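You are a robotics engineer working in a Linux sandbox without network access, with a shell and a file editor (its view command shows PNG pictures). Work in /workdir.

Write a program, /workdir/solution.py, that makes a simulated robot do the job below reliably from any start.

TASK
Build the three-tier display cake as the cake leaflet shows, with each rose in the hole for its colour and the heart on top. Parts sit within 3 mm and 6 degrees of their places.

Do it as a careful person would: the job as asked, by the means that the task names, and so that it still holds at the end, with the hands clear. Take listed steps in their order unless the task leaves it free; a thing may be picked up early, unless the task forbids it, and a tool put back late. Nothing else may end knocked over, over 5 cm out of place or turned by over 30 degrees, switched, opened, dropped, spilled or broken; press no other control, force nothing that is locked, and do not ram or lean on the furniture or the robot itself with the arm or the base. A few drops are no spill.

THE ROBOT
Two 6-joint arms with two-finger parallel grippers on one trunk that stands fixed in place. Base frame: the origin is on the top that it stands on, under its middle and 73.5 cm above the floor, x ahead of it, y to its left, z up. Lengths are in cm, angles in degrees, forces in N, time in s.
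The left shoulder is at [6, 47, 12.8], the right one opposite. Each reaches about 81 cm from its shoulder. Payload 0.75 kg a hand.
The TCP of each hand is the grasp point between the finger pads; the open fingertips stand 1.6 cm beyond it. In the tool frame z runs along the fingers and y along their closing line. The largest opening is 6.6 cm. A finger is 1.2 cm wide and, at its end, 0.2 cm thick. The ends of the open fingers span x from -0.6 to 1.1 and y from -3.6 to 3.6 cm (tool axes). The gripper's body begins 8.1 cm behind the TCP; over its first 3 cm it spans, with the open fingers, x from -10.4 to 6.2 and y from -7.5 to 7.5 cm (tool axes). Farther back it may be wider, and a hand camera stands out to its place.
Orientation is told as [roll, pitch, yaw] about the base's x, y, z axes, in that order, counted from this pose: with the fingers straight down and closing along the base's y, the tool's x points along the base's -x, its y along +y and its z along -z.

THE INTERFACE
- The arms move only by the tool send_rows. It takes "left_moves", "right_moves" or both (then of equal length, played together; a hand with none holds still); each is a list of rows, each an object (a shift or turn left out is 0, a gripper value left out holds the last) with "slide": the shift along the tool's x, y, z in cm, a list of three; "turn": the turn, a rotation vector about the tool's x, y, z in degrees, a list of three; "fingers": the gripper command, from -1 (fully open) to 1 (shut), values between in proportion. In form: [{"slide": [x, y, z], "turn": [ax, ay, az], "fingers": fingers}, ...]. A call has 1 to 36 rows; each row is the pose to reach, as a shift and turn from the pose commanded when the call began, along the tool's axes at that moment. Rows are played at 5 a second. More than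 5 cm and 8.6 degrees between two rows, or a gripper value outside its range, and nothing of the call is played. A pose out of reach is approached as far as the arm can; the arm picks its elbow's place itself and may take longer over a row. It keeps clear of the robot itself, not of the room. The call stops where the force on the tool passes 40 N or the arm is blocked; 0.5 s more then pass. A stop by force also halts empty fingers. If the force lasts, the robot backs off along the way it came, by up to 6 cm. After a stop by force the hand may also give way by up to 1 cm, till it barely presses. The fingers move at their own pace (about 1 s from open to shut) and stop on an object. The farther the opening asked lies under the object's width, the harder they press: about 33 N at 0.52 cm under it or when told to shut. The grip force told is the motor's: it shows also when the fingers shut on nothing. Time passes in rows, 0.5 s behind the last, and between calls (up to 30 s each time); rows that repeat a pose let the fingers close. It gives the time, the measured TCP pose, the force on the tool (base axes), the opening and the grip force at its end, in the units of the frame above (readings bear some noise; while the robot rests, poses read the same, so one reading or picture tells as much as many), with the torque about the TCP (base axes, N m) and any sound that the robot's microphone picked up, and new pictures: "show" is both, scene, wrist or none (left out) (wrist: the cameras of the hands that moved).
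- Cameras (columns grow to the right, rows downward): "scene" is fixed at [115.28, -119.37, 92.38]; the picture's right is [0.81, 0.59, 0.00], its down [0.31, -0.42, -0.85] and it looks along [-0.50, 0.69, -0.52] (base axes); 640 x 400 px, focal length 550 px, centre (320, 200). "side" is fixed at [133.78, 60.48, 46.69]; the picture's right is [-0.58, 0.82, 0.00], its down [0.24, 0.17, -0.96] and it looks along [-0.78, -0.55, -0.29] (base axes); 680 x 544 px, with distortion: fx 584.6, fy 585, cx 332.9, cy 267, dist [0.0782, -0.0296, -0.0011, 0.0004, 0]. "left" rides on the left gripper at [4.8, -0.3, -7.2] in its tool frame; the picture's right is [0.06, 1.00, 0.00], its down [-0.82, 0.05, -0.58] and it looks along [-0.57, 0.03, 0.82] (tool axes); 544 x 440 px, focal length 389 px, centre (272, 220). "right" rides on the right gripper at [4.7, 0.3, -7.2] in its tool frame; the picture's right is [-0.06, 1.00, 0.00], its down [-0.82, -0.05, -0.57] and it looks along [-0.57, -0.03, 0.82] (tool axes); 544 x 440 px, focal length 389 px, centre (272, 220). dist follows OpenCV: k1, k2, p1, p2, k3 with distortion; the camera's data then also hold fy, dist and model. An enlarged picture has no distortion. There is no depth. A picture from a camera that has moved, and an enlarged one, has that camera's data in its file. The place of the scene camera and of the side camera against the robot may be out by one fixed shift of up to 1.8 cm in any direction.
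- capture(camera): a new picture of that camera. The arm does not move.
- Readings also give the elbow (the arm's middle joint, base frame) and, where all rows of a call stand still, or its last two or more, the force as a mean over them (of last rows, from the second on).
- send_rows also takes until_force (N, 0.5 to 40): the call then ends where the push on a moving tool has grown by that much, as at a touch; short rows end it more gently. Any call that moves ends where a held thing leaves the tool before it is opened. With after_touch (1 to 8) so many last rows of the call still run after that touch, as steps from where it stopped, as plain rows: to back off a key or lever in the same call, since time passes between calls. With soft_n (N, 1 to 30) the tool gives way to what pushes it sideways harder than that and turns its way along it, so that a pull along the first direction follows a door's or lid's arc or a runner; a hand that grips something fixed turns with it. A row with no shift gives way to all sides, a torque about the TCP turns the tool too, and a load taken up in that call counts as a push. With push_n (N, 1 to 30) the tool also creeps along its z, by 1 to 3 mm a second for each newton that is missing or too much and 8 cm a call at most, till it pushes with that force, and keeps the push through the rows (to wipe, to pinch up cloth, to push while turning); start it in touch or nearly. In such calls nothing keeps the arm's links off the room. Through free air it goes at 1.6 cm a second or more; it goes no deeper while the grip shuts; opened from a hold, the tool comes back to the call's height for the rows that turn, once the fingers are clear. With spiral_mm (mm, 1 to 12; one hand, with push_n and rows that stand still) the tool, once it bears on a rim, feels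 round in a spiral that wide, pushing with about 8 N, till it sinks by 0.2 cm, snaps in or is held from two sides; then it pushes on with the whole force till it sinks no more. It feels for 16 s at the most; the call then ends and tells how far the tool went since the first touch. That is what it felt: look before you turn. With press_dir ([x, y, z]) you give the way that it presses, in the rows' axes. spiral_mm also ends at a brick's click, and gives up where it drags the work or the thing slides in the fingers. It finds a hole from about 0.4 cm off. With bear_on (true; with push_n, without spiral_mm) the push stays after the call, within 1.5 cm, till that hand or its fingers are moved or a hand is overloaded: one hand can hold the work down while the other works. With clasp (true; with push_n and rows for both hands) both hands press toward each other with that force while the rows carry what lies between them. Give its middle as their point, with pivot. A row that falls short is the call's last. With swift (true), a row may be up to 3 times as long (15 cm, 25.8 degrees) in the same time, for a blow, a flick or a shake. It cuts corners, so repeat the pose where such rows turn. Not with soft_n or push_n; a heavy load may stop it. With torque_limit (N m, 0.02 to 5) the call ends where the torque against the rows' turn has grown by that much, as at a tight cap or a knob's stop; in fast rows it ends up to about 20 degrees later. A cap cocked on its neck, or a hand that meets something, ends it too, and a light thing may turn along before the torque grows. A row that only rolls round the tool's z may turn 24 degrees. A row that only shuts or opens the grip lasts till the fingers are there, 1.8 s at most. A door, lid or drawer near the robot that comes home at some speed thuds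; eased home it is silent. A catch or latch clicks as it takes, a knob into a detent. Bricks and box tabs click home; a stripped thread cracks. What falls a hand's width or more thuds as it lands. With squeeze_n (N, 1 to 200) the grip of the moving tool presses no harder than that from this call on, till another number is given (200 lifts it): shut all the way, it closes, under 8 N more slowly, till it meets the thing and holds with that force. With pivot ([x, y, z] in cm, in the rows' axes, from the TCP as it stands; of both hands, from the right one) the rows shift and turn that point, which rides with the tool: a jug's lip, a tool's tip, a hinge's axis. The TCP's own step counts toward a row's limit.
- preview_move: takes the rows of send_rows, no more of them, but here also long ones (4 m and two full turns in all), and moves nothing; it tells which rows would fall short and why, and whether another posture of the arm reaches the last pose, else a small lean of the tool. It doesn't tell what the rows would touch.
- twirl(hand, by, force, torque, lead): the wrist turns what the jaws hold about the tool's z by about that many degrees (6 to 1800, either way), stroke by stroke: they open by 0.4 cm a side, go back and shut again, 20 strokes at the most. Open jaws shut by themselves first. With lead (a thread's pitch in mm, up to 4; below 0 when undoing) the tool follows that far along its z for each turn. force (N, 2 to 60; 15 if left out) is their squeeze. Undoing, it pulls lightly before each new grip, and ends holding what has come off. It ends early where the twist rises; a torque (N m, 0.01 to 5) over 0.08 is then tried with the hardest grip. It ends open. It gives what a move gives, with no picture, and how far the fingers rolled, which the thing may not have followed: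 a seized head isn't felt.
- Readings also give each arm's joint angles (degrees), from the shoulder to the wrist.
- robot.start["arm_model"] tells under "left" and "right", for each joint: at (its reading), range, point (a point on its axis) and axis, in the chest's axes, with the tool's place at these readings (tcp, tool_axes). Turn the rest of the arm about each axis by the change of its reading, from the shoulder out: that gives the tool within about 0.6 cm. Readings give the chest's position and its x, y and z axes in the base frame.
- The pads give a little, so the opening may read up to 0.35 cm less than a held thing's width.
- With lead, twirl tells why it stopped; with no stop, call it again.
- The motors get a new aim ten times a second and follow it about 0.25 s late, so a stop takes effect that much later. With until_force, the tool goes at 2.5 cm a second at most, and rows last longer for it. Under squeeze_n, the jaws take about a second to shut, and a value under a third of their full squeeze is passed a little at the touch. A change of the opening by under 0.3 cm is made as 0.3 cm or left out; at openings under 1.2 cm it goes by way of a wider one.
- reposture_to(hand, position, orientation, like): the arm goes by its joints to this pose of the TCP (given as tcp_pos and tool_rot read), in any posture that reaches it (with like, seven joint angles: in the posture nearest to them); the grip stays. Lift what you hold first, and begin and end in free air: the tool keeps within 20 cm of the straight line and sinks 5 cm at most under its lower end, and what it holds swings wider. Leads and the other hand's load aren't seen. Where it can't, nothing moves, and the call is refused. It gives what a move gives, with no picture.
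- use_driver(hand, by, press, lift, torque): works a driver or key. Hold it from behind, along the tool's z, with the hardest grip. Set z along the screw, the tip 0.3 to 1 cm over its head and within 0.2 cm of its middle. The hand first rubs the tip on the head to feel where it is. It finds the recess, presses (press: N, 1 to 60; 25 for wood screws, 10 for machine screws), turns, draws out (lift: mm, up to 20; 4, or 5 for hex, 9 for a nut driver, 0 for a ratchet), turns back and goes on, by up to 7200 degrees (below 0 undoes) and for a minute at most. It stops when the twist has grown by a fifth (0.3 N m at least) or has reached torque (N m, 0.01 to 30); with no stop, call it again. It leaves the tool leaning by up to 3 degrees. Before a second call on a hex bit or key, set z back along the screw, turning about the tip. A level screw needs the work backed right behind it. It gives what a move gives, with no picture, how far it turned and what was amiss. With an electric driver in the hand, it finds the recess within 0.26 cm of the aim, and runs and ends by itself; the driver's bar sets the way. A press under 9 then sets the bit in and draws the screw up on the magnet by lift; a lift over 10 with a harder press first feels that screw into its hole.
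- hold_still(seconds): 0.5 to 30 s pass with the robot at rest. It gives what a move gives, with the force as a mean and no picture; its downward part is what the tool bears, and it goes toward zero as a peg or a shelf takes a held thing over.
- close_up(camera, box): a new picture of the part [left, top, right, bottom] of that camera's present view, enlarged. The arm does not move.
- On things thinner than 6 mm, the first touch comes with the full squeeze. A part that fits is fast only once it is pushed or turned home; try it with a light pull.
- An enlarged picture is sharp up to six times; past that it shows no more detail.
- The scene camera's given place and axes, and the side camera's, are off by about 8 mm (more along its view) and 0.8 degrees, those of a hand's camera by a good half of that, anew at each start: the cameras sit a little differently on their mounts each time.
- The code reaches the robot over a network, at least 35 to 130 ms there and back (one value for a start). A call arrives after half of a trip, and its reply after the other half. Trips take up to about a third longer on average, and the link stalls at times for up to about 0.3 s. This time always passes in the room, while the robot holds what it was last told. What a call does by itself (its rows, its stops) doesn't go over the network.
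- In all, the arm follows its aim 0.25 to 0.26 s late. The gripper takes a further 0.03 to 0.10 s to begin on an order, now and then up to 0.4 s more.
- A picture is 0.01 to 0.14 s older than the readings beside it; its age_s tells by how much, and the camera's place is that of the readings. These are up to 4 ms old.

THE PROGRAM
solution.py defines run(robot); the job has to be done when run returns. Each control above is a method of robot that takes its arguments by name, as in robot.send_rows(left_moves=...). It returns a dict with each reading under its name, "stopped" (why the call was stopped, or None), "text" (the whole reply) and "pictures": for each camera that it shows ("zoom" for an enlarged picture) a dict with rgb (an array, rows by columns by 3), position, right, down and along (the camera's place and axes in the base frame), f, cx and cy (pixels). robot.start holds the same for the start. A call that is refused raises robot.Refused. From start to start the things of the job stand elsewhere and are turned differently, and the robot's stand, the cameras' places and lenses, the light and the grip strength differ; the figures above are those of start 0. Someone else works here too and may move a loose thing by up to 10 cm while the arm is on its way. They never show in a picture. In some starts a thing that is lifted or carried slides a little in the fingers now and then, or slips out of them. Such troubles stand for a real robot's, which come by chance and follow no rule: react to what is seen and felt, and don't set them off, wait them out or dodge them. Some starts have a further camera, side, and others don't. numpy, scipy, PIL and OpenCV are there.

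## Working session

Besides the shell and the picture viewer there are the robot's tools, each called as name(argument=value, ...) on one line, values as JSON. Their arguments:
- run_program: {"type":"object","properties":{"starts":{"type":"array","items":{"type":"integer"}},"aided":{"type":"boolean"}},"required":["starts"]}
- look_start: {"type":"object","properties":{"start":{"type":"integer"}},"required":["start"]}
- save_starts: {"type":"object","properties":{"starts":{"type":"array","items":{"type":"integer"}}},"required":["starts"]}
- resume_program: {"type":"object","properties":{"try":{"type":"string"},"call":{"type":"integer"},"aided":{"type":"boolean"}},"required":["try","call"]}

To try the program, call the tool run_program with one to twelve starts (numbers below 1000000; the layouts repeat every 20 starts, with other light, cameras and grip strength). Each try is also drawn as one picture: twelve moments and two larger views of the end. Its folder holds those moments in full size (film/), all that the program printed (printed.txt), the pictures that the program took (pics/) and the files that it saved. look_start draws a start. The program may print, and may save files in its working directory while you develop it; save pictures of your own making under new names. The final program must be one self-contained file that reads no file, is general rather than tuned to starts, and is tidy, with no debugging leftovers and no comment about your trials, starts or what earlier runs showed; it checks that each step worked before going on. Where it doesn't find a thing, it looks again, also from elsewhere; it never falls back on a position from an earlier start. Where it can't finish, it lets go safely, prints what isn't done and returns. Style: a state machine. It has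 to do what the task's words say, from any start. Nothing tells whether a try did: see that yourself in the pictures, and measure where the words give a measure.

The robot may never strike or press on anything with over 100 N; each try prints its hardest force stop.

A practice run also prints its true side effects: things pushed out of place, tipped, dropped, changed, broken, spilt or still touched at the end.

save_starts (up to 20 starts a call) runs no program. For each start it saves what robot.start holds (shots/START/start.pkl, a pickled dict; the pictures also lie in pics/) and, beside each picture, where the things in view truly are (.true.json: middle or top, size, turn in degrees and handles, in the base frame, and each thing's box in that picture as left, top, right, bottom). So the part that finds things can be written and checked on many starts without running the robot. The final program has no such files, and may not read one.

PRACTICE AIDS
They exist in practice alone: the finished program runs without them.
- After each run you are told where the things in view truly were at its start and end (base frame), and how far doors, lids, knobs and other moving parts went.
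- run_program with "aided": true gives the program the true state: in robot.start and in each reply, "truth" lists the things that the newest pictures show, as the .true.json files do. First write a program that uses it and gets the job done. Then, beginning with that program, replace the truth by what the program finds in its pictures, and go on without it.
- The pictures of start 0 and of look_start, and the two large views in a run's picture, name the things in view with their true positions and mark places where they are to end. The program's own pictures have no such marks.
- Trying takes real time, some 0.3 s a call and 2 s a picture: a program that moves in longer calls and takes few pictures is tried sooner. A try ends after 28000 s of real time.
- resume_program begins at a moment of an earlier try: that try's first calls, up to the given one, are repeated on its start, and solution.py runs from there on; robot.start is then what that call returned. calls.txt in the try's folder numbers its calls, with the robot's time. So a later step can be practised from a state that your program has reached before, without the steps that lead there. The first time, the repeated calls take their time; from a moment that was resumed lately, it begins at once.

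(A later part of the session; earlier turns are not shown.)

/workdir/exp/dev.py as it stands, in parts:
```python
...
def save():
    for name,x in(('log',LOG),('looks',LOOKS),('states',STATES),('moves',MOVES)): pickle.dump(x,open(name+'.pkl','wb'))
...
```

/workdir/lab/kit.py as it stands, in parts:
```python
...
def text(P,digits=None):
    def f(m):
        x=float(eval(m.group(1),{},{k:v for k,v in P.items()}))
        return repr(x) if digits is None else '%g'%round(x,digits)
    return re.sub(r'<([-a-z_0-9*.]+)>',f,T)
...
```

run_program(starts=[300,301,302,303,304,305,306,307], aided=false)

```text
start 300: the program ran to its end; ended at 1253 s after 934 calls; force stops 0; side effects: none; picture: runs/026_start300/film.png
truly, at the start (base frame, cm): bottom tier middle [47.0, -0.9, 4.1], turned 69.0 degrees; pillar middle [46.7, -30.8, 3.6], turned -113.0 degrees; pillar middle [57.9, -20.6, 3.0], turned -26.0 degrees; pillar middle [45.2, -41.9, 1.0], turned 5.0 degrees; pillar middle [46.4, -26.6, 3.3], turned -16.0 degrees; pillar middle [52.2, -23.6, 4.5], turned 88.0 degrees; red rose middle [62.5, -24.6, 3.0], turned -82.0 degrees; red rose middle [50.7, -36.1, 1.8], turned -91.0 degrees; middle tier middle [38.5, 22.5, 4.9], turned 90.0 degrees; red rose middle [56.1, 24.4, 3.0], turned -63.0 degrees; pink rose middle [51.8, -32.1, 2.3], turned -61.0 degrees; pink rose middle [30.2, -25.4, 1.8], turned 66.0 degrees; pillar middle [62.8, -16.6, 2.2], turned -129.0 degrees; pink rose middle [64.9, 11.4, 1.8], turned -11.0 degrees; yellow rose middle [46.3, -18.6, 3.0], turned -103.0 degrees; yellow rose middle [57.4, -27.9, 3.0], turned -76.0 degrees
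truly, at the end (base frame, cm): bottom tier middle [47.0, -0.9, 4.1], turned 69.0 degrees; pillar middle [49.2, 0.8, 17.6], turned -84.0 degrees; pillar middle [47.7, -5.5, 8.5], turned -77.0 degrees; pillar middle [42.7, 0.7, 8.5], turned 68.0 degrees; pillar middle [44.3, 0.1, 17.6], turned 15.0 degrees; pillar middle [50.6, 1.9, 8.5], turned 175.0 degrees; red rose middle [39.9, 1.9, 7.2], turned -15.0 degrees; red rose middle [48.2, -8.5, 7.2], turned -54.0 degrees; middle tier middle [47.0, -1.0, 14.7], turned -171.0 degrees; red rose middle [52.9, 3.8, 7.2], turned -135.0 degrees; pink rose middle [41.1, -5.6, 7.2], turned 70.0 degrees; pink rose middle [54.1, -3.7, 7.2], turned -168.0 degrees; pillar middle [47.4, -3.9, 17.6], turned -74.0 degrees; pink rose middle [45.9, 6.6, 7.2], turned -28.0 degrees; yellow rose middle [43.5, -3.8, 16.3], turned -86.0 degrees; yellow rose middle [46.3, 3.3, 16.3], turned -16.0 degrees
Not found: nothing
The left arm takes a red rose to a better spot.
The left arm takes a red rose to a better spot.
The right arm takes a pillar to the cake.
The pillar sits in its place.
The right arm takes a pillar to the cake.
The pillar sits in its place.
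The right arm takes a pillar to the cake.
The pillar sits in its place.
The right arm takes a pink rose to the cake.
The pink rose sits in its place.
The left arm takes a red rose to the cake.
The red rose sits in its place.
The right arm takes a red rose to the cake.
The red rose sits in its place.
The right arm takes a red rose to the cake.
The red rose sits in its place.
The left arm takes a pink rose to the cake.
The pink rose sits in its place.
The right arm takes a pink rose to the cake.
The pink rose sits in its place.
The left arm takes a middle tier to the cake.
The middle tier sits in its place.
The right arm takes a pillar to the cake.
The pillar sits in its place.
The right arm takes a pillar to the cake.
The pillar sits in its place.
The right arm takes a pillar to the cake.
The right arm takes a pillar to the cake.
The pillar sits in its place.
The left arm takes a yellow rose to the cake.
The yellow rose doesn't go in.
The yellow rose does not sit in its place.
The right arm takes a yellow rose to the cake.
The yellow rose sits in its place.
The right arm takes a yellow rose to the cake.
The yellow rose sits in its place.
The right arm takes a yellow rose to the cake.
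The yellow rose sits in its place.
The left arm takes a top tier to the cake.
The top tier sits in its place.
The left arm takes a heart to the cake.
The heart sits in its place.
The cake is built.

start 301: the program ran to its end; ended at 1110 s after 768 calls; force stops 0; side effects: none; picture: runs/026_start301/film.png
truly, at the start (base frame, cm): bottom tier middle [42.5, -2.5, 4.1], turned 90.0 degrees; pillar middle [52.9, -17.3, 4.5], turned 60.0 degrees; pillar middle [62.7, -16.3, 4.5], turned 25.0 degrees; pillar middle [28.5, -26.5, 1.4], turned 91.0 degrees; pillar middle [30.3, -31.1, 3.3], turned -85.0 degrees; pillar middle [41.2, -20.2, 4.5], turned 64.0 degrees; red rose middle [62.3, -50.4, 1.1], turned -16.0 degrees; red rose middle [55.9, -10.5, 3.0], turned -107.0 degrees; middle tier middle [38.5, 17.5, 4.9], turned 90.0 degrees; red rose middle [49.3, 11.6, 3.0], turned -99.0 degrees; pink rose middle [63.8, -21.3, 3.0], turned 47.0 degrees; pink rose middle [63.6, -7.0, 3.0], turned 115.0 degrees; pillar middle [60.5, -36.3, 4.5], turned 42.0 degrees; pink rose middle [57.4, 28.8, 3.0], turned -10.0 degrees; yellow rose middle [56.6, 5.1, 3.0], turned 12.0 degrees; yellow rose middle [64.5, -11.5, 1.8], turned -172.0 degrees
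truly, at the end (base frame, cm): bottom tier middle [42.5, -2.5, 4.1], turned 90.0 degrees; pillar middle [44.8, -6.5, 8.5], turned 84.0 degrees; pillar middle [44.9, 1.5, 8.5], turned 71.0 degrees; pillar middle [44.0, -5.0, 17.6], turned 112.0 degrees; pillar middle [39.7, -2.4, 17.6], turned 129.0 degrees; pillar middle [37.9, -2.5, 8.5], turned 5.0 degrees; red rose middle [46.3, -9.1, 7.2], turned -35.0 degrees; red rose middle [34.9, -2.5, 7.2], turned -129.0 degrees; middle tier middle [42.6, -2.5, 14.7], turned -31.0 degrees; red rose middle [46.3, 4.0, 7.2], turned -91.0 degrees; pink rose middle [50.1, -2.5, 7.2], turned 85.0 degrees; pink rose middle [38.7, -9.1, 7.2], turned 144.0 degrees; pillar middle [44.1, 0.0, 17.6], turned 177.0 degrees; pink rose middle [38.7, 4.1, 7.2], turned -51.0 degrees; yellow rose middle [47.0, -2.5, 16.3], turned 34.0 degrees; yellow rose middle [40.4, -6.3, 16.3], turned -160.0 degrees
Not found: nothing
The right arm takes a pillar to the cake.
The pillar sits in its place.
The right arm takes a pillar to the cake.
The pillar sits in its place.
The right arm takes a pillar to the cake.
The pillar sits in its place.
The right arm takes a pink rose to the cake.
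The pink rose sits in its place.
The left arm takes a red rose to the cake.
The red rose sits in its place.
The right arm takes a red rose to the cake.
The red rose sits in its place.
The left arm takes a pink rose to the cake.
The pink rose sits in its place.
The right arm takes a red rose to the cake.
The red rose sits in its place.
The right arm takes a pink rose to the cake.
The pink rose sits in its place.
The left arm takes a middle tier to the cake.
The heart has to be found anew.
The middle tier sits in its place.
Not found: nothing
The right arm takes a pillar to the cake.
The right arm takes a pillar to the cake.
The pillar sits in its place.
The right arm takes a pillar to the cake.
In state approach: the right arm finds no free way
The right arm takes a pillar to the cake.
In state approach: the right arm finds no free way
The right arm takes a pillar to a better spot.
The right arm takes a pillar to the cake.
The pillar sits in its place.
The right arm takes a pillar to the cake.
The pillar sits in its place.
The left arm takes a yellow rose to the cake.
The yellow rose sits in its place.
The left arm takes a yellow rose to the cake.
The yellow rose sits in its place.
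The right arm takes a yellow rose to the cake.
The yellow rose sits in its place.
The left arm takes a top tier to the cake.
The top tier sits in its place.
The left arm takes a heart to the cake.
The heart sits in its place.
The cake is built.

start 302: the program ran to its end; ended at 1172 s after 818 calls; force stops 0; side effects: none; picture: runs/026_start302/film.png
truly, at the start (base frame, cm): bottom tier middle [53.5, 2.1, 4.1], turned 96.0 degrees; pillar middle [50.9, -27.3, 4.5], turned -156.0 degrees; pillar middle [36.9, -21.6, 4.5], turned 95.0 degrees; pillar middle [60.0, -33.4, 4.5], turned 9.0 degrees; pillar middle [36.5, -27.4, 4.5], turned -94.0 degrees; pillar middle [66.8, -19.0, 4.5], turned 37.0 degrees; red rose middle [69.2, -25.2, 1.7], turned 165.0 degrees; red rose middle [51.2, -22.0, 3.0], turned 118.0 degrees; middle tier middle [43.5, 22.5, 4.9], turned 90.0 degrees; red rose middle [69.5, 27.7, 1.8], turned -133.0 degrees; pink rose middle [68.0, -1.0, 3.0], turned 73.0 degrees; pink rose middle [43.8, -22.9, 2.6], turned -142.0 degrees; pillar middle [39.1, -36.1, 3.3], turned -5.0 degrees; pink rose middle [53.3, 21.0, 3.0], turned 63.0 degrees; yellow rose middle [56.9, -29.8, 2.3], turned 89.0 degrees; yellow rose middle [51.8, -13.3, 3.0], turned -114.0 degrees
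truly, at the end (base frame, cm): bottom tier middle [53.5, 2.2, 4.1], turned 96.0 degrees; pillar middle [56.2, -1.5, 8.5], turned -125.0 degrees; pillar middle [50.6, 1.8, 17.6], turned -166.0 degrees; pillar middle [55.4, 6.4, 8.5], turned 31.0 degrees; pillar middle [55.2, -0.2, 17.6], turned -46.0 degrees; pillar middle [49.0, 1.7, 8.5], turned 83.0 degrees; red rose middle [45.9, 1.4, 7.2], turned 152.0 degrees; red rose middle [58.0, -3.9, 7.2], turned -156.0 degrees; middle tier middle [53.5, 2.2, 14.7], turned -144.0 degrees; red rose middle [56.6, 9.1, 7.2], turned 144.0 degrees; pink rose middle [49.0, 8.3, 7.2], turned -80.0 degrees; pink rose middle [50.4, -4.8, 7.2], turned -120.0 degrees; pillar middle [54.7, 4.8, 17.6], turned 0.0 degrees; pink rose middle [61.1, 3.0, 7.2], turned 160.0 degrees; yellow rose middle [51.7, -1.9, 16.3], turned 178.0 degrees; yellow rose middle [50.9, 5.7, 16.3], turned -62.0 degrees
Not found: nothing
The right arm takes a pink rose to a better spot.
The right arm takes a pink rose to a better spot.
In state take: something holds the right hand up
The right arm takes a pink rose to a better spot.
The right arm takes a pillar to the cake.
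The pillar sits in its place.
The right arm takes a pillar to the cake.
The pillar sits in its place.
The right arm takes a pillar to the cake.
The pillar sits in its place.
The left arm takes a pink rose to the cake.
The pink rose sits in its place.
The left arm takes a pink rose to the cake.
The pink rose sits in its place.
The right arm takes a red rose to the cake.
The red rose sits in its place.
The left arm takes a red rose to the cake.
The red rose sits in its place.
The right arm takes a red rose to the cake.
The red rose sits in its place.
The right arm takes a pink rose to the cake.
The pink rose sits in its place.
The left arm takes a heart to a better spot.
The left arm takes a middle tier to the cake.
The middle tier sits in its place.
The right arm takes a pillar to the cake.
The pillar sits in its place.
The right arm takes a pillar to the cake.
The pillar sits in its place.
The right arm takes a pillar to the cake.
The pillar sits in its place.
The right arm takes a yellow rose to the cake.
The yellow rose sits in its place.
The left arm takes a yellow rose to the cake.
The yellow rose sits in its place.
The right arm takes a yellow rose to the cake.
The right arm takes a yellow rose to the cake.
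The yellow rose sits in its place.
The left arm takes a top tier to the cake.
The top tier sits in its place.
The left arm takes a heart to the cake.
The heart sits in its place.
The cake is built.

start 303: the program ran to its end; ended at 1044 s after 744 calls; force stops 0; side effects: none; picture: runs/026_start303/film.png
truly, at the start (base frame, cm): bottom tier middle [57.4, 0.5, 4.1], turned 90.0 degrees; pillar middle [66.8, -17.3, 4.5], turned -137.0 degrees; pillar middle [62.5, -13.8, 4.5], turned -35.0 degrees; pillar middle [39.3, 5.6, 4.5], turned -115.0 degrees; pillar middle [36.6, -31.1, 4.5], turned 62.0 degrees; pillar middle [38.9, -1.8, 4.5], turned -21.0 degrees; red rose middle [47.3, -36.1, 1.8], turned 152.0 degrees; red rose middle [54.9, -15.7, 3.0], turned 86.0 degrees; middle tier middle [43.5, 22.5, 4.9], turned 90.0 degrees; red rose middle [43.7, 8.9, 3.0], turned 134.0 degrees; pink rose middle [64.7, -29.1, 3.0], turned -64.0 degrees; pink rose middle [57.0, -40.2, 1.0], turned 82.0 degrees; pillar middle [31.8, -35.4, 1.0], turned -89.0 degrees; pink rose middle [62.6, 41.5, 1.8], turned -13.0 degrees; yellow rose middle [69.5, -24.9, 1.8], turned 73.0 degrees; yellow rose middle [39.6, -36.1, 1.8], turned 95.0 degrees
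truly, at the end (base frame, cm): bottom tier middle [57.4, 0.5, 4.1], turned 90.0 degrees; pillar middle [59.7, -3.4, 8.5], turned -117.0 degrees; pillar middle [52.8, 0.5, 8.5], turned -27.0 degrees; pillar middle [59.7, 4.5, 8.5], turned -45.0 degrees; pillar middle [54.6, 0.5, 17.6], turned 174.0 degrees; pillar middle [58.9, 3.0, 17.6], turned 7.0 degrees; red rose middle [61.2, -6.0, 7.2], turned 141.0 degrees; red rose middle [49.8, 0.5, 7.2], turned 64.0 degrees; middle tier middle [57.5, 0.5, 14.7], turned 90.0 degrees; red rose middle [61.2, 7.1, 7.2], turned 116.0 degrees; pink rose middle [53.6, -6.1, 7.2], turned -25.0 degrees; pink rose middle [64.9, 0.5, 7.2], turned -6.0 degrees; pillar middle [58.9, -2.1, 17.6], turned 129.0 degrees; pink rose middle [53.6, 7.0, 7.2], turned -27.0 degrees; yellow rose middle [55.3, -3.3, 16.3], turned 102.0 degrees; yellow rose middle [61.8, 0.5, 16.3], turned 86.0 degrees
Not found: nothing
The left arm takes a pillar to the cake.
The pillar sits in its place.
The right arm takes a pillar to the cake.
The pillar sits in its place.
The right arm takes a pillar to the cake.
The pillar sits in its place.
The left arm takes a pink rose to the cake.
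The right arm takes a pink rose to the cake.
The pink rose sits in its place.
The left arm takes a red rose to the cake.
The red rose sits in its place.
The right arm takes a red rose to the cake.
The red rose sits in its place.
The right arm takes a red rose to the cake.
The red rose sits in its place.
The left arm takes a pink rose to the cake.
The left arm takes a pink rose to the cake.
The left arm takes a pink rose to the cake.
The pink rose sits in its place.
The right arm takes a pink rose to the cake.
The pink rose sits in its place.
The left arm takes a middle tier to the cake.
The middle tier sits in its place.
The left arm takes a pillar to the cake.
The pillar sits in its place.
The right arm takes a pillar to the cake.
The pillar sits in its place.
The right arm takes a pillar to the cake.
The pillar sits in its place.
The left arm takes a yellow rose to the cake.
The yellow rose has to be found anew.
Not found: nothing
The left arm takes a yellow rose to the cake.
The yellow rose sits in its place.
The right arm takes a yellow rose to the cake.
The yellow rose sits in its place.
The right arm takes a yellow rose to the cake.
The right arm takes a yellow rose to the cake.
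The yellow rose sits in its place.
The left arm takes a top tier to the cake.
The top tier sits in its place.
The left arm takes a heart to the cake.
The heart sits in its place.
The cake is built.

start 304: the program ran to its end; ended at 918 s after 677 calls; force stops 0; side effects: none; picture: runs/026_start304/film.png
truly, at the start (base frame, cm): bottom tier middle [42.5, -2.5, 4.1], turned 90.0 degrees; pillar middle [45.6, -24.7, 4.5], turned -108.0 degrees; pillar middle [49.8, -21.6, 4.5], turned 36.0 degrees; pillar middle [40.4, -25.0, 4.0], turned 139.0 degrees; pillar middle [32.6, -39.6, 4.5], turned 4.0 degrees; pillar middle [59.4, -8.9, 4.5], turned -15.0 degrees; red rose middle [30.1, -31.0, 1.8], turned -65.0 degrees; red rose middle [61.8, -16.5, 3.0], turned -39.0 degrees; middle tier middle [38.5, 17.5, 4.9], turned 90.0 degrees; red rose middle [61.3, 20.1, 3.0], turned -34.0 degrees; pink rose middle [47.5, -17.2, 3.0], turned 79.0 degrees; pink rose middle [61.6, -38.2, 3.0], turned -7.0 degrees; pillar middle [51.5, -31.5, 4.5], turned -139.0 degrees; pink rose middle [52.2, 12.2, 3.0], turned -171.0 degrees; yellow rose middle [33.4, -18.5, 3.0], turned 61.0 degrees; yellow rose middle [45.3, -32.0, 2.2], turned 60.0 degrees
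truly, at the end (base frame, cm): bottom tier middle [42.5, -2.5, 4.1], turned 90.0 degrees; pillar middle [44.8, -6.5, 8.5], turned -117.0 degrees; pillar middle [39.7, -2.5, 17.6], turned 58.0 degrees; pillar middle [44.0, 0.0, 17.6], turned -145.0 degrees; pillar middle [44.0, -5.0, 17.6], turned 110.0 degrees; pillar middle [37.9, -2.5, 8.5], turned 10.0 degrees; red rose middle [34.9, -2.5, 7.2], turned 64.0 degrees; red rose middle [46.3, -9.1, 7.2], turned 69.0 degrees; middle tier middle [42.6, -2.5, 14.7], turned -30.0 degrees; red rose middle [46.3, 4.0, 7.2], turned -95.0 degrees; pink rose middle [50.1, -2.5, 7.2], turned 108.0 degrees; pink rose middle [38.7, -9.1, 7.2], turned 66.0 degrees; pillar middle [44.8, 1.5, 8.5], turned -144.0 degrees; pink rose middle [38.8, 4.0, 7.2], turned 162.0 degrees; yellow rose middle [40.4, -6.3, 16.3], turned 52.0 degrees; yellow rose middle [47.0, -2.5, 16.3], turned 163.0 degrees
Not found: nothing
The right arm takes a pillar to the cake.
The pillar sits in its place.
The right arm takes a pillar to the cake.
The pillar sits in its place.
The right arm takes a pillar to the cake.
The pillar sits in its place.
The right arm takes a pink rose to the cake.
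The pink rose sits in its place.
The left arm takes a red rose to the cake.
The red rose sits in its place.
The right arm takes a red rose to the cake.
The red rose sits in its place.
The left arm takes a pink rose to the cake.
The pink rose sits in its place.
The right arm takes a red rose to the cake.
The red rose sits in its place.
The right arm takes a pink rose to the cake.
The pink rose sits in its place.
The left arm takes a middle tier to the cake.
The middle tier sits in its place.
The right arm takes a pillar to the cake.
The pillar sits in its place.
The right arm takes a pillar to the cake.
The pillar sits in its place.
The right arm takes a pillar to the cake.
The pillar sits in its place.
The right arm takes a yellow rose to the cake.
The yellow rose sits in its place.
The left arm takes a yellow rose to the cake.
The yellow rose sits in its place.
The right arm takes a yellow rose to the cake.
The yellow rose sits in its place.
The left arm takes a top tier to the cake.
The top tier sits in its place.
The left arm takes a heart to the cake.
The heart sits in its place.
The cake is built.

start 305: the program ran to its end; ended at 1046 s after 751 calls; force stops 0; side effects: none; picture: runs/026_start305/film.png
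truly, at the start (base frame, cm): bottom tier middle [42.5, -2.5, 4.1], turned 90.0 degrees; pillar middle [62.8, -35.9, 4.5], turned 164.0 degrees; pillar middle [41.3, -39.7, 4.5], turned -15.0 degrees; pillar middle [63.7, -16.6, 4.5], turned -125.0 degrees; pillar middle [38.2, -17.5, 4.5], turned -33.0 degrees; pillar middle [61.4, -12.2, 4.5], turned 149.0 degrees; red rose middle [45.5, -19.7, 3.0], turned 84.0 degrees; red rose middle [51.4, -28.6, 2.3], turned -114.0 degrees; middle tier middle [38.4, 29.4, 4.9], turned 91.0 degrees; red rose middle [62.9, 31.3, 3.0], turned 60.0 degrees; pink rose middle [33.3, -18.5, 3.0], turned 121.0 degrees; pink rose middle [64.2, -23.4, 1.7], turned -149.0 degrees; pillar middle [51.4, -16.4, 4.5], turned 139.0 degrees; pink rose middle [56.1, 10.8, 3.0], turned 158.0 degrees; yellow rose middle [37.1, -41.2, 1.8], turned 101.0 degrees; yellow rose middle [30.4, -27.8, 1.8], turned 43.0 degrees
truly, at the end (base frame, cm): bottom tier middle [42.5, -2.5, 4.1], turned 90.0 degrees; pillar middle [39.7, -2.5, 17.6], turned -123.0 degrees; pillar middle [44.0, -5.0, 17.6], turned 144.0 degrees; pillar middle [44.0, 0.0, 17.6], turned -107.0 degrees; pillar middle [44.9, -6.5, 8.5], turned -35.0 degrees; pillar middle [37.9, -2.5, 8.5], turned 176.0 degrees; red rose middle [34.9, -2.5, 7.2], turned -15.0 degrees; red rose middle [46.3, -9.1, 7.2], turned 62.0 degrees; middle tier middle [42.6, -2.5, 14.7], turned -149.0 degrees; red rose middle [46.3, 4.0, 7.2], turned 28.0 degrees; pink rose middle [50.1, -2.6, 7.2], turned 1.0 degrees; pink rose middle [38.7, -9.1, 7.2], turned -107.0 degrees; pillar middle [44.8, 1.5, 8.5], turned 145.0 degrees; pink rose middle [38.7, 4.0, 7.2], turned 124.0 degrees; yellow rose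 middle [40.4, -6.4, 16.3], turned 131.0 degrees; yellow rose middle [47.0, -2.4, 16.3], turned -153.0 degrees
Not found: pillar, pillar
Not found: pillar
The right arm takes a pillar to the cake.
The pillar sits in its place.
The right arm takes a pillar to the cake.
The pillar sits in its place.
The right arm takes a pillar to the cake.
The pillar sits in its place.
The right arm takes a pink rose to the cake.
The pink rose sits in its place.
The right arm takes a red rose to the cake.
The red rose sits in its place.
The left arm takes a red rose to the cake.
The red rose sits in its place.
The right arm takes a red rose to the cake.
The red rose sits in its place.
The left arm takes a pink rose to the cake.
The pink rose sits in its place.
The right arm takes a pink rose to the cake.
The pink rose sits in its place.
The left arm takes a middle tier to the cake.
The middle tier sits in its place.
The right arm takes a pillar to the cake.
The pillar sits in its place.
The right arm takes a pillar to the cake.
The pillar sits in its place.
Not found: nothing
The right arm takes a pillar to the cake.
The pillar sits in its place.
The right arm takes a yellow rose to the cake.
The yellow rose sits in its place.
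The left arm takes a yellow rose to the cake.
The left arm takes a yellow rose to the cake.
The yellow rose sits in its place.
The right arm takes a yellow rose to the cake.
The yellow rose sits in its place.
The left arm takes a top tier to the cake.
The top tier sits in its place.
The left arm takes a heart to the cake.
In state lift: the left arm: stopped in row 3 (left hand): the held thing left the tool; the commanded pose is now the measured one
The heart has to be found anew.
Not found: nothing
The left arm takes a heart to the cake.
The heart sits in its place.
The cake is built.

start 306: the program ran to its end; ended at 950 s after 684 calls; force stops 0; side effects: none; picture: runs/026_start306/film.png
truly, at the start (base frame, cm): bottom tier middle [42.5, -2.5, 4.1], turned 90.0 degrees; pillar middle [40.3, -39.7, 4.5], turned -98.0 degrees; pillar middle [45.7, -38.4, 4.5], turned -129.0 degrees; pillar middle [36.0, -24.0, 4.7], turned -27.0 degrees; pillar middle [31.4, -39.4, 4.5], turned 166.0 degrees; pillar middle [32.3, -34.7, 4.5], turned -160.0 degrees; red rose middle [63.2, -14.3, 3.0], turned 55.0 degrees; red rose middle [45.5, -24.3, 2.3], turned -86.0 degrees; middle tier middle [38.5, 17.5, 4.9], turned 90.0 degrees; red rose middle [54.6, 13.6, 3.0], turned 134.0 degrees; pink rose middle [30.5, -28.9, 1.8], turned -98.0 degrees; pink rose middle [41.8, -30.0, 3.4], turned 133.0 degrees; pillar middle [58.3, 0.8, 4.5], turned 24.0 degrees; pink rose middle [61.1, 7.5, 3.0], turned -80.0 degrees; yellow rose middle [39.2, -18.5, 3.0], turned 37.0 degrees; yellow rose middle [42.1, -24.1, 3.4], turned -95.0 degrees
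truly, at the end (base frame, cm): bottom tier middle [42.5, -2.5, 4.1], turned 90.0 degrees; pillar middle [44.1, -5.0, 17.6], turned 66.0 degrees; pillar middle [44.8, -6.5, 8.5], turned -105.0 degrees; pillar middle [37.9, -2.5, 8.5], turned 64.0 degrees; pillar middle [44.8, 1.5, 8.5], turned 165.0 degrees; pillar middle [39.7, -2.5, 17.6], turned -72.0 degrees; red rose middle [34.9, -2.5, 7.2], turned 99.0 degrees; red rose middle [46.3, -9.1, 7.2], turned -106.0 degrees; middle tier middle [42.6, -2.5, 14.7], turned -30.0 degrees; red rose middle [46.3, 4.1, 7.2], turned 31.0 degrees; pink rose middle [50.1, -2.5, 7.2], turned 19.0 degrees; pink rose middle [38.7, -9.0, 7.2], turned 111.0 degrees; pillar middle [44.0, 0.0, 17.6], turned -2.0 degrees; pink rose middle [38.7, 4.1, 7.2], turned -109.0 degrees; yellow rose middle [40.4, -6.3, 16.3], turned 36.0 degrees; yellow rose middle [47.0, -2.5, 16.3], turned -115.0 degrees
Not found: nothing
The right arm takes a pillar to the cake.
The pillar sits in its place.
The right arm takes a pillar to the cake.
The pillar sits in its place.
The right arm takes a pillar to the cake.
The pillar sits in its place.
The right arm takes a pink rose to the cake.
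The pink rose sits in its place.
The right arm takes a red rose to the cake.
The red rose sits in its place.
The left arm takes a red rose to the cake.
The red rose sits in its place.
The right arm takes a red rose to the cake.
The red rose sits in its place.
The left arm takes a pink rose to the cake.
The pink rose sits in its place.
The right arm takes a pink rose to the cake.
The pink rose sits in its place.
The left arm takes a middle tier to the cake.
The middle tier sits in its place.
The left arm takes a pillar to the cake.
The pillar sits in its place.
The right arm takes a pillar to the cake.
The pillar sits in its place.
The right arm takes a pillar to the cake.
The pillar sits in its place.
The right arm takes a yellow rose to the cake.
The yellow rose sits in its place.
The left arm takes a yellow rose to the cake.
The yellow rose sits in its place.
The right arm takes a yellow rose to the cake.
The yellow rose sits in its place.
The left arm takes a top tier to the cake.
The top tier sits in its place.
The left arm takes a heart to the cake.
The heart sits in its place.
The cake is built.

start 307: the program ran to its end; ended at 999 s after 717 calls; force stops 0; side effects: none; picture: runs/026_start307/film.png
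truly, at the start (base frame, cm): bottom tier middle [42.9, -2.2, 4.1], turned 90.0 degrees; pillar middle [59.1, -8.1, 4.5], turned -129.0 degrees; pillar middle [63.8, -36.0, 4.5], turned -123.0 degrees; pillar middle [53.2, -19.5, 4.5], turned 162.0 degrees; pillar middle [33.6, -21.0, 4.5], turned -74.0 degrees; pillar middle [47.7, -38.2, 4.5], turned 64.0 degrees; red rose middle [30.4, -37.9, 1.8], turned 159.0 degrees; red rose middle [62.0, -41.0, 1.8], turned -73.0 degrees; middle tier middle [38.9, 17.8, 4.9], turned 90.0 degrees; red rose middle [63.7, 31.3, 3.0], turned 30.0 degrees; pink rose middle [52.7, -37.3, 3.0], turned 58.0 degrees; pink rose middle [63.3, -1.1, 3.0], turned 162.0 degrees; pillar middle [58.2, -18.4, 4.5], turned 60.0 degrees; pink rose middle [56.2, -0.2, 3.0], turned 1.0 degrees; yellow rose middle [42.4, -29.6, 3.5], turned -168.0 degrees; yellow rose middle [63.8, -23.8, 3.0], turned -130.0 degrees
truly, at the end (base frame, cm): bottom tier middle [42.9, -2.2, 4.1], turned 90.0 degrees; pillar middle [45.2, 1.8, 8.5], turned -114.0 degrees; pillar middle [44.4, -4.6, 17.6], turned -61.0 degrees; pillar middle [38.3, -2.2, 8.5], turned -151.0 degrees; pillar middle [40.0, -2.2, 17.6], turned -53.0 degrees; pillar middle [44.3, 0.4, 17.6], turned 27.0 degrees; red rose middle [46.7, -8.8, 7.2], turned 142.0 degrees; red rose middle [35.3, -2.2, 7.2], turned -74.0 degrees; middle tier middle [42.9, -2.1, 14.7], turned -30.0 degrees; red rose middle [46.7, 4.4, 7.2], turned -4.0 degrees; pink rose middle [39.1, -8.7, 7.2], turned 163.0 degrees; pink rose middle [50.5, -2.1, 7.2], turned -147.0 degrees; pillar middle [45.2, -6.1, 8.5], turned 84.0 degrees; pink rose middle [39.1, 4.4, 7.2], turned -34.0 degrees; yellow rose middle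 [40.7, -5.9, 16.3], turned 140.0 degrees; yellow rose middle [47.3, -2.1, 16.3], turned -48.0 degrees
Not found: nothing
The right arm takes a pillar to the cake.
The pillar sits in its place.
The right arm takes a pillar to the cake.
The pillar sits in its place.
The right arm takes a pillar to the cake.
The pillar sits in its place.
The right arm takes a pink rose to the cake.
The pink rose sits in its place.
The left arm takes a red rose to the cake.
The red rose sits in its place.
The right arm takes a red rose to the cake.
The red rose sits in its place.
The left arm takes a pink rose to the cake.
The pink rose sits in its place.
The right arm takes a red rose to the cake.
The red rose sits in its place.
The right arm takes a pink rose to the cake.
The pink rose sits in its place.
The left arm takes a heart to a better spot.
The left arm takes a middle tier to the cake.
The middle tier sits in its place.
The right arm takes a pillar to the cake.
The pillar sits in its place.
The right arm takes a pillar to the cake.
The pillar sits in its place.
The right arm takes a pillar to the cake.
The heart has to be found anew.
The pillar sits in its place.
Not found: nothing
The right arm takes a yellow rose to the cake.
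The yellow rose sits in its place.
The left arm takes a yellow rose to the cake.
The yellow rose sits in its place.
The right arm takes a yellow rose to the cake.
The yellow rose sits in its place.
The left arm takes a top tier to the cake.
The top tier sits in its place.
The left arm takes a heart to the cake.
The heart sits in its place.
The cake is built.
```

```bash
cd /workdir; cp solution.py /workdir/lab/solution_026.py; ls runs/026_start300 runs/026_start300/film; python3 -c "
from PIL import Image
print(Image.open('runs/026_start300/film.png').size)
import glob
for f in sorted(glob.glob('runs/026_start300/film/*'))[-4:]: print(f, Image.open(f).size if f.endswith(('png','jpg')) else '')
"; ls runs/026_start300/pics | tail -12
```

```text
runs/026_start300:
calls.txt
film
film.png
pics
printed.txt
solution.py

runs/026_start300/film:
00_0s.png
01_34s.png
02_105s.png
03_159s.png
04_229s.png
05_325s.png
06_407s.png
07_565s.png
08_777s.png
09_960s.png
10_1125s.png
11_1253s.png
(1280, 1000)
runs/026_start300/film/08_777s.png (640, 400)
runs/026_start300/film/09_960s.png (640, 400)
runs/026_start300/film/10_1125s.png (640, 400)
runs/026_start300/film/11_1253s.png (640, 400)
978_right.json
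978_right.png
979_zoom.json
979_zoom.png
982_left.json
982_left.png
983_zoom.json
983_zoom.png
986_right.json
986_right.png
987_zoom.json
987_zoom.png
```

View /workdir/runs/026_start300/film.png

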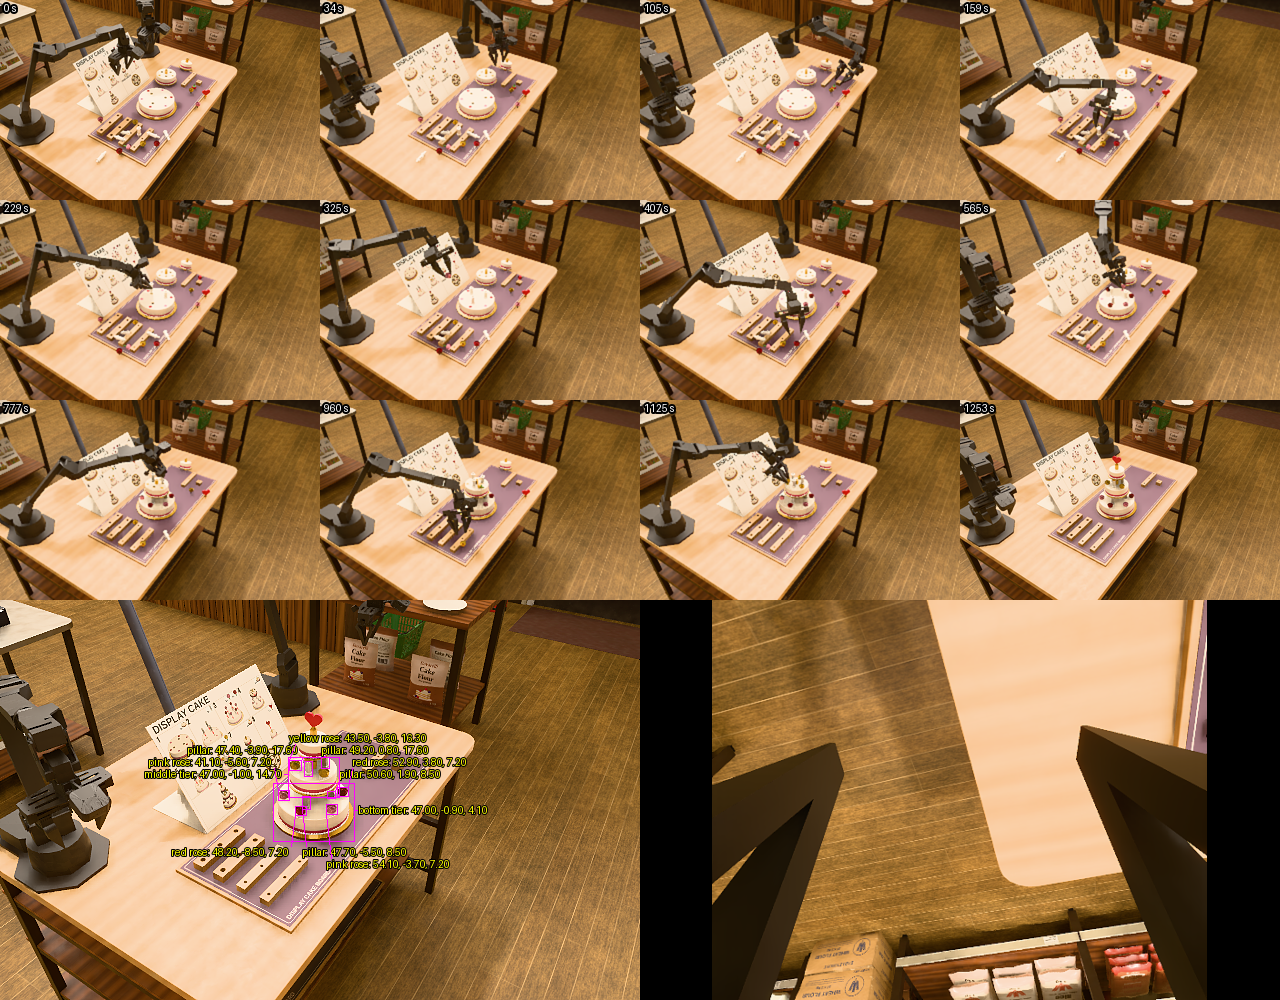

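```bash
cd /workdir; cat > lab/ends.py <<'E'
import sys,glob,os
from PIL import Image,ImageDraw
runs=sys.argv[1:]
W,H=400,330
im=Image.new('RGB',(W*len(runs),H*3))
for i,r in enumerate(runs):
    fs=sorted(glob.glob(f'/workdir/runs/{r}/pics/*.png'),key=lambda f:int(os.path.basename(f).split('_')[0]))
    for j,k in enumerate(('zoom','left','right')):
        f=[f for f in fs if k in f][-1]
        p=Image.open(f).convert('RGB')
        w,h=p.size
        s=min(W/w,H/h)
        p=p.resize((int(w*s),int(h*s)),Image.LANCZOS)
        im.paste(p,(W*i,H*j))
    ImageDraw.Draw(im).text((W*i+3,3),r,fill=(255,255,0))
im.save('/workdir/v/a.png')
E
python3 lab/ends.py 026_start300 026_start301 026_start302 026_start303; cp v/a.png v/b.png; python3 lab/ends.py 026_start304 026_start305 026_start306 026_start307
```

```text
(no output)
```

View /workdir/v/b.png

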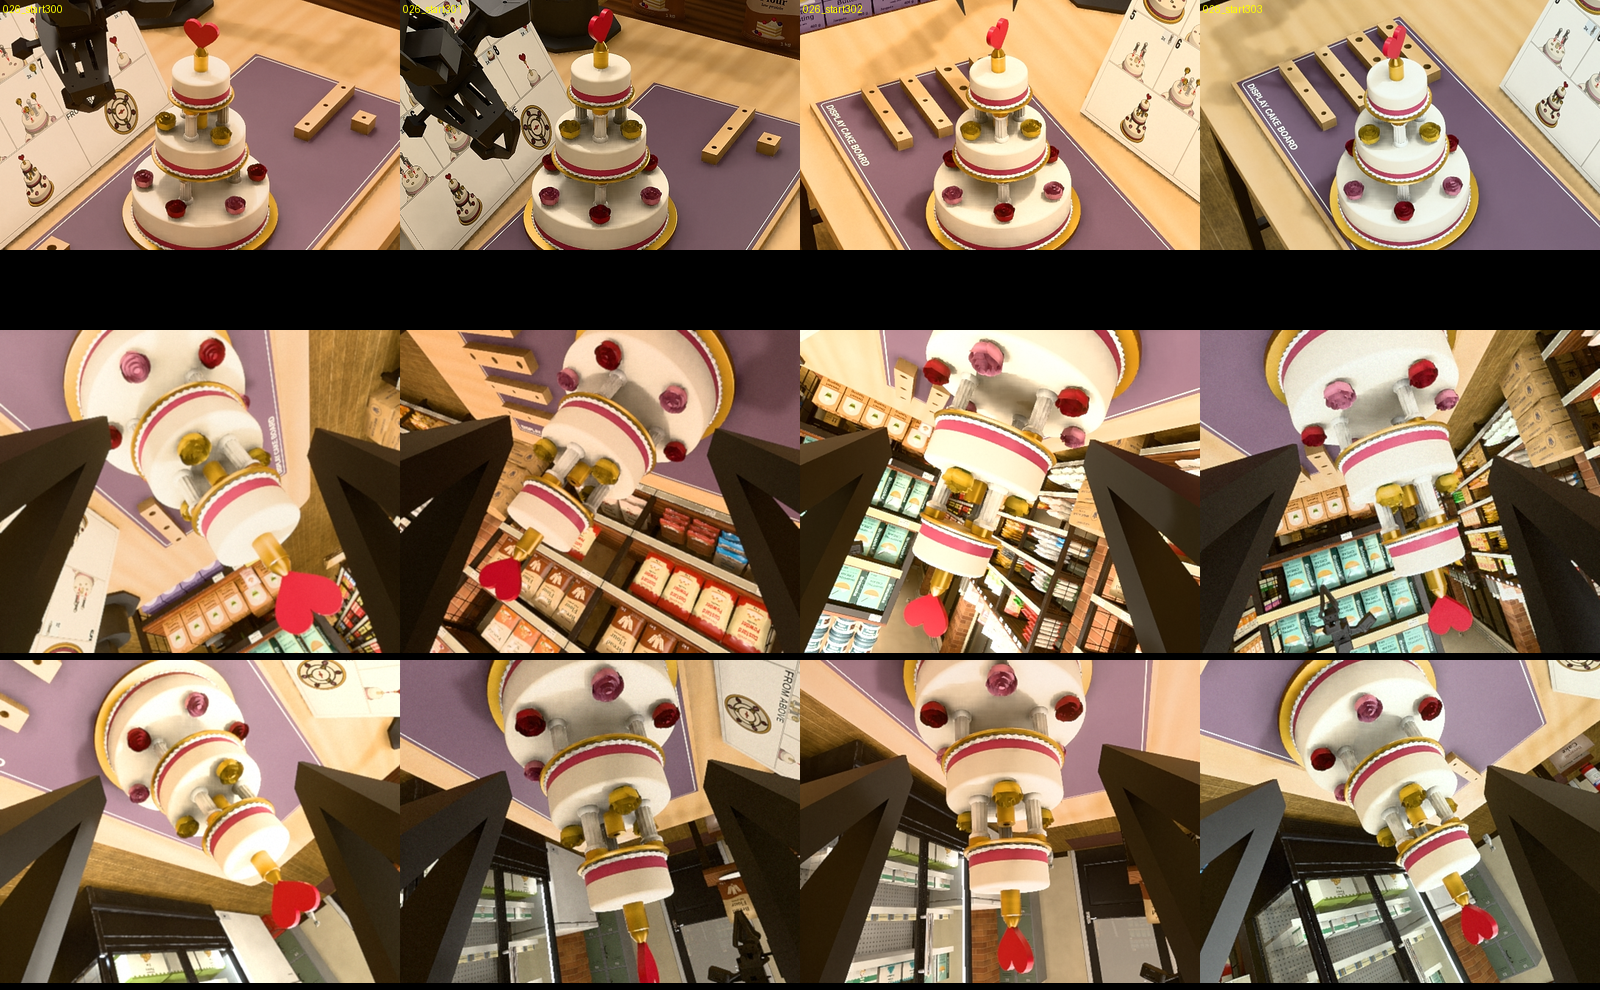

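View /workdir/v/a.png

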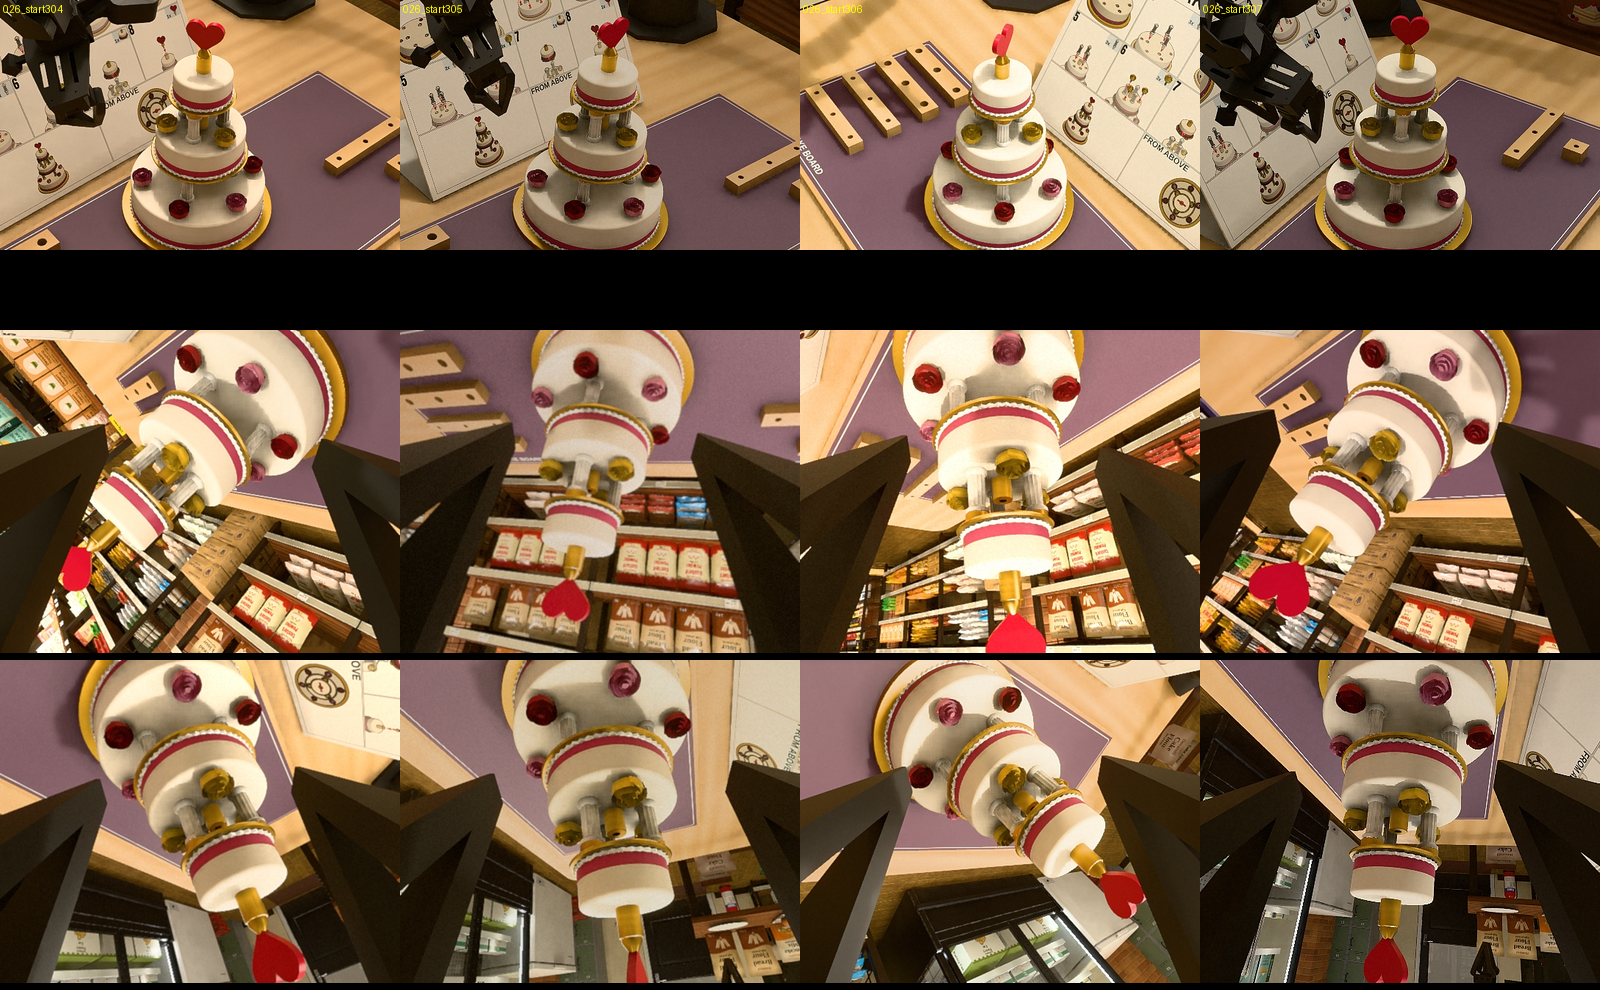

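```bash
cd /workdir; cat src/20_kit.py; ls v | head -80; ls /workdir
```

```text
# ---------------------------------------------------------------------------------------------- the kit
# Every part has its origin at its lowest point as it stands in the cake, and its z axis upward.

BOARD_TOP = 1.2
RACKS = [  # x, y, half width, half length, top, radius of the bores, their offsets along y
    (-6.5, -27.5, 1.5, 7.8, 3.2, 0.61, (-6, 0, 6)),
    (-0.5, -27.5, 1.5, 7.8, 3.2, 0.61, (-6, 0, 6)),
    (6, -27.5, 1.2, 7.8, 3, 0.37, (-6, 0, 6)),
    (12.5, -27.5, 1.2, 7.8, 3, 0.37, (-6, 0, 6)),
    (7.5, 27.5, 1.2, 7.8, 3, 0.37, (-6, 0, 6)),
    (14, 27.5, 1.4, 1.4, 3.2, 0.37, (0,))]
MAT_X, MAT_Y = (-9.94, 20.72), (-37.2, 37.2)
TIER_TOP = {"bottom": 5.8, "middle": 5.1, "top": 4.5}
KNOB_TOP = {"middle": 7.3, "top": 6.7}
HOLES = {  # the holes in a tier for each kind of part
    "bottom": {"pillar": three(4.6, 180), "red": three(7.6, 180), "pink": three(7.6, 0)},
    "middle": {"pillar": three(2.9, 180), "yellow": three(4.4, 0)},
    "top": {}}
RINGS = {"pillar": (0.8, SOCKET), "red": (0.78, RED_RING), "pink": (0.78, PINK_RING), "yellow": (0.78, YELLOW_RING)}


def board_shape():
    rim = np.array([-0.7, 0.7])
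    blocks = [(box(MAT_X + rim, MAT_Y + rim, (0, BOARD_TOP - 0.01)), OTHER),
              (box(MAT_X, MAT_Y, (BOARD_TOP - 0.01, BOARD_TOP)), MAT)]
    bores = []
    for x, y, wide, long, top, radius, offsets in RACKS:
        blocks.append((box((x - wide, x + wide), (y - long, y + long), (BOARD_TOP, top)), RACK))
        bores += [disc(x, y + offset, top, radius, BORE) for offset in offsets]
    return Shape(bores, blocks)


def leaflet_shape():
    sheet = [(x + d, y, z) for x, z in ((0, 0), (-13.54, 27.01)) for d in (0, -0.3) for y in (-21, 21)]
    return Shape(blocks=[(sheet, LEAFLET), (box((-19.16, 0), (-21, 21), (0, 0.1)), LEAFLET)])


def tier_shape(name, icing, plate, plate_top, ribbon_top, below=None):
    top, under = TIER_TOP[name], 0.8 if below else 0
    profiles = [(0, 0, [
        (under, 0, PLATE), (under, plate - (0.25 if below else 0), PLATE), (plate_top - 0.1, plate, PLATE),
        (plate_top, plate, PLATE), (plate_top, icing + 0.28, TRIM), (plate_top + 0.3, icing + 0.28, TRIM),
        (plate_top + 0.45, icing + 0.02, TRIM), (ribbon_top, icing + 0.02, ICING), (top - 0.34, icing, ICING),
        (top - 0.1, icing - 0.1, ICING), (top, icing - 0.34, ICING), (top, 0, None)])]
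    drums = [(0, 0, under, plate_top + 0.3, plate), (0, 0, plate_top, top, icing)]
    for kind, holes in HOLES[name].items():
        profiles += [disc(x, y, top, *RINGS[kind]) for x, y, _ in holes]
    if below:
        knob = KNOB_TOP[name]
        profiles += [(0, 0, [(top, 0.87, KNOB), (knob, 0.87, KNOB), (knob, 0, None)]), disc(0, 0, knob, 0.32, BORE)]
        profiles += [(x, y, [(0, 0, FOOT), (0, 0.88, FOOT), (under, 0.95, None)]) for x, y, _ in HOLES[below]["pillar"]]
        drums += [(0, 0, top, knob, 0.87)] + [(x, y, 0, under, 0.95) for x, y, _ in HOLES[below]["pillar"]]
    return Shape(profiles, drums=drums)


def pillar_shape():
    return Shape([(0, 0, [
        (0, 0, SPIGOT), (0, 0.42, SPIGOT), (0.32, 0.56, SPIGOT), (1.8, 0.56, PILLAR), (1.8, 0.99, PILLAR),
        (2.06, 0.99, PILLAR), (2.43, 0.76, PILLAR), (5.26, 0.7, PILLAR), (5.47, 0.99, PILLAR), (5.8, 0.99, PILLAR),
        (5.8, 0.56, CAP), (6.11, 0.56, CAP), (6.5, 0.31, CAP), (6.5, 0, None)])],
        drums=[(0, 0, 0, 6.5, 0.55), (0, 0, 1.8, 5.75, 0.97)])


def rose_shape(colour):
    return Shape([(0, 0, [
        (0, 0, STEM), (0, 0.06, STEM), (0.46, 0.28, STEM), (1.67, 0.28, STEM), (1.67, 0.63, STEM),
        (1.96, 1.04, colour), (2.35, 1.25, colour), (3.05, 1.34, colour), (3.43, 0.95, colour), (3.69, 0.4, colour),
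        (3.69, 0, None)])], drums=[(0, 0, 0, 1.7, 0.3), (0, 0, 1.65, 3.7, 0.75), (0, 0, 2.0, 3.35, 1.3)])


def heart_shape():
    lobe = (1.1, 4.98, 0) + 1.14 * heading(np.arange(-25, 151, 25))
    half = [(-0.1, 2.47), (0.1, 2.47), (1.53, 3.73), *lobe[:, :2]]
    pin = [(0, 0, PIN), (0, 0.12, PIN), (0.4, 0.28, PIN), (1.76, 0.28, PIN), (1.76, 0.71, PIN), (2.06, 0.71, PIN),
           (2.68, 0.3, PIN), (2.68, 0, None)]
    halves = [([(x, side * y, z) for y, z in half for x in (-0.31, 0.31)], HEART) for side in (1, -1)]
    return Shape([(0, 0, pin)], halves, [(0, 0, 0, 1.8, 0.3), (0, 0, 1.8, 2.7, 0.7)])


def finger_shape(side):
    """A finger in the tool's axes, as it stands when the gripper is shut."""
    wedge = box((-0, 0.99), (0, side * 0.16), (1.6,)) + box((-2.23, 2.21), (side * 0.61, side * 2.9), (-4.55,))
    section = (1.76, -4.91, 0) + 1.05 * heading(np.array([-100, -60, -20, 10, 35, 60, 100, 180]))
    return Shape(blocks=[(wedge, FINGER), ([(x, side * y, z) for x, z, _ in section for y in (0.5, 4)], FINGER)])


SHAPES = {
    "board": board_shape(), "leaflet": leaflet_shape(), "pillar": pillar_shape(), "heart": heart_shape(),
    "bottom": tier_shape("bottom", 9.2, 10.55, 0.82, 2.17),
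    "middle": tier_shape("middle", 5.8, 6.37, 1, 2.46, below="bottom"),
    "top": tier_shape("top", 3.6, 4.17, 1, 2.47, below="middle"),
    "red": rose_shape(RED), "pink": rose_shape(PINK), "yellow": rose_shape(YELLOW),
    "finger+": finger_shape(1), "finger-": finger_shape(-1),
    "clutter": Shape(blocks=[(box((22, 74), (-52, 52), (0, 9)), OTHER)])}  # where things not yet found may lie
a.png
b.png
c1a.png
c1b.png
c2a_0.png
c2b_0.png
d18a_0.png
d18b_0.png
d18b_1.png
d19a_0.png
d19b_0.png
d19h_0.png
d19h_1.png
d20a_0.png
d20a_1.png
d20a_2.png
d20a_3.png
d20a_4.png
d20a_5.png
d20a_6.png
d23a_0.png
d23a_1.png
d23a_2.png
d23a_3.png
d23a_4.png
d23a_5.png
d23a_6.png
d24a_0.png
d24a_1.png
d24a_2.png
d24a_3.png
d24a_4.png
d24a_5.png
d24a_6.png
p1a.txt
p1b.txt
scenes0.png
scenes1.png
test_0.png
ba1.pkl
ba1.py
ba2.pkl
ba2.py
ba3.py
ba4.py
cams.py
data
em1.py
em2.py
exp
lab
mk.sh
mont.py
net
pics
runs
shots
solution.py
src
src_old_a
start0
tab.py
tab2.py
unwarp.py
v
```

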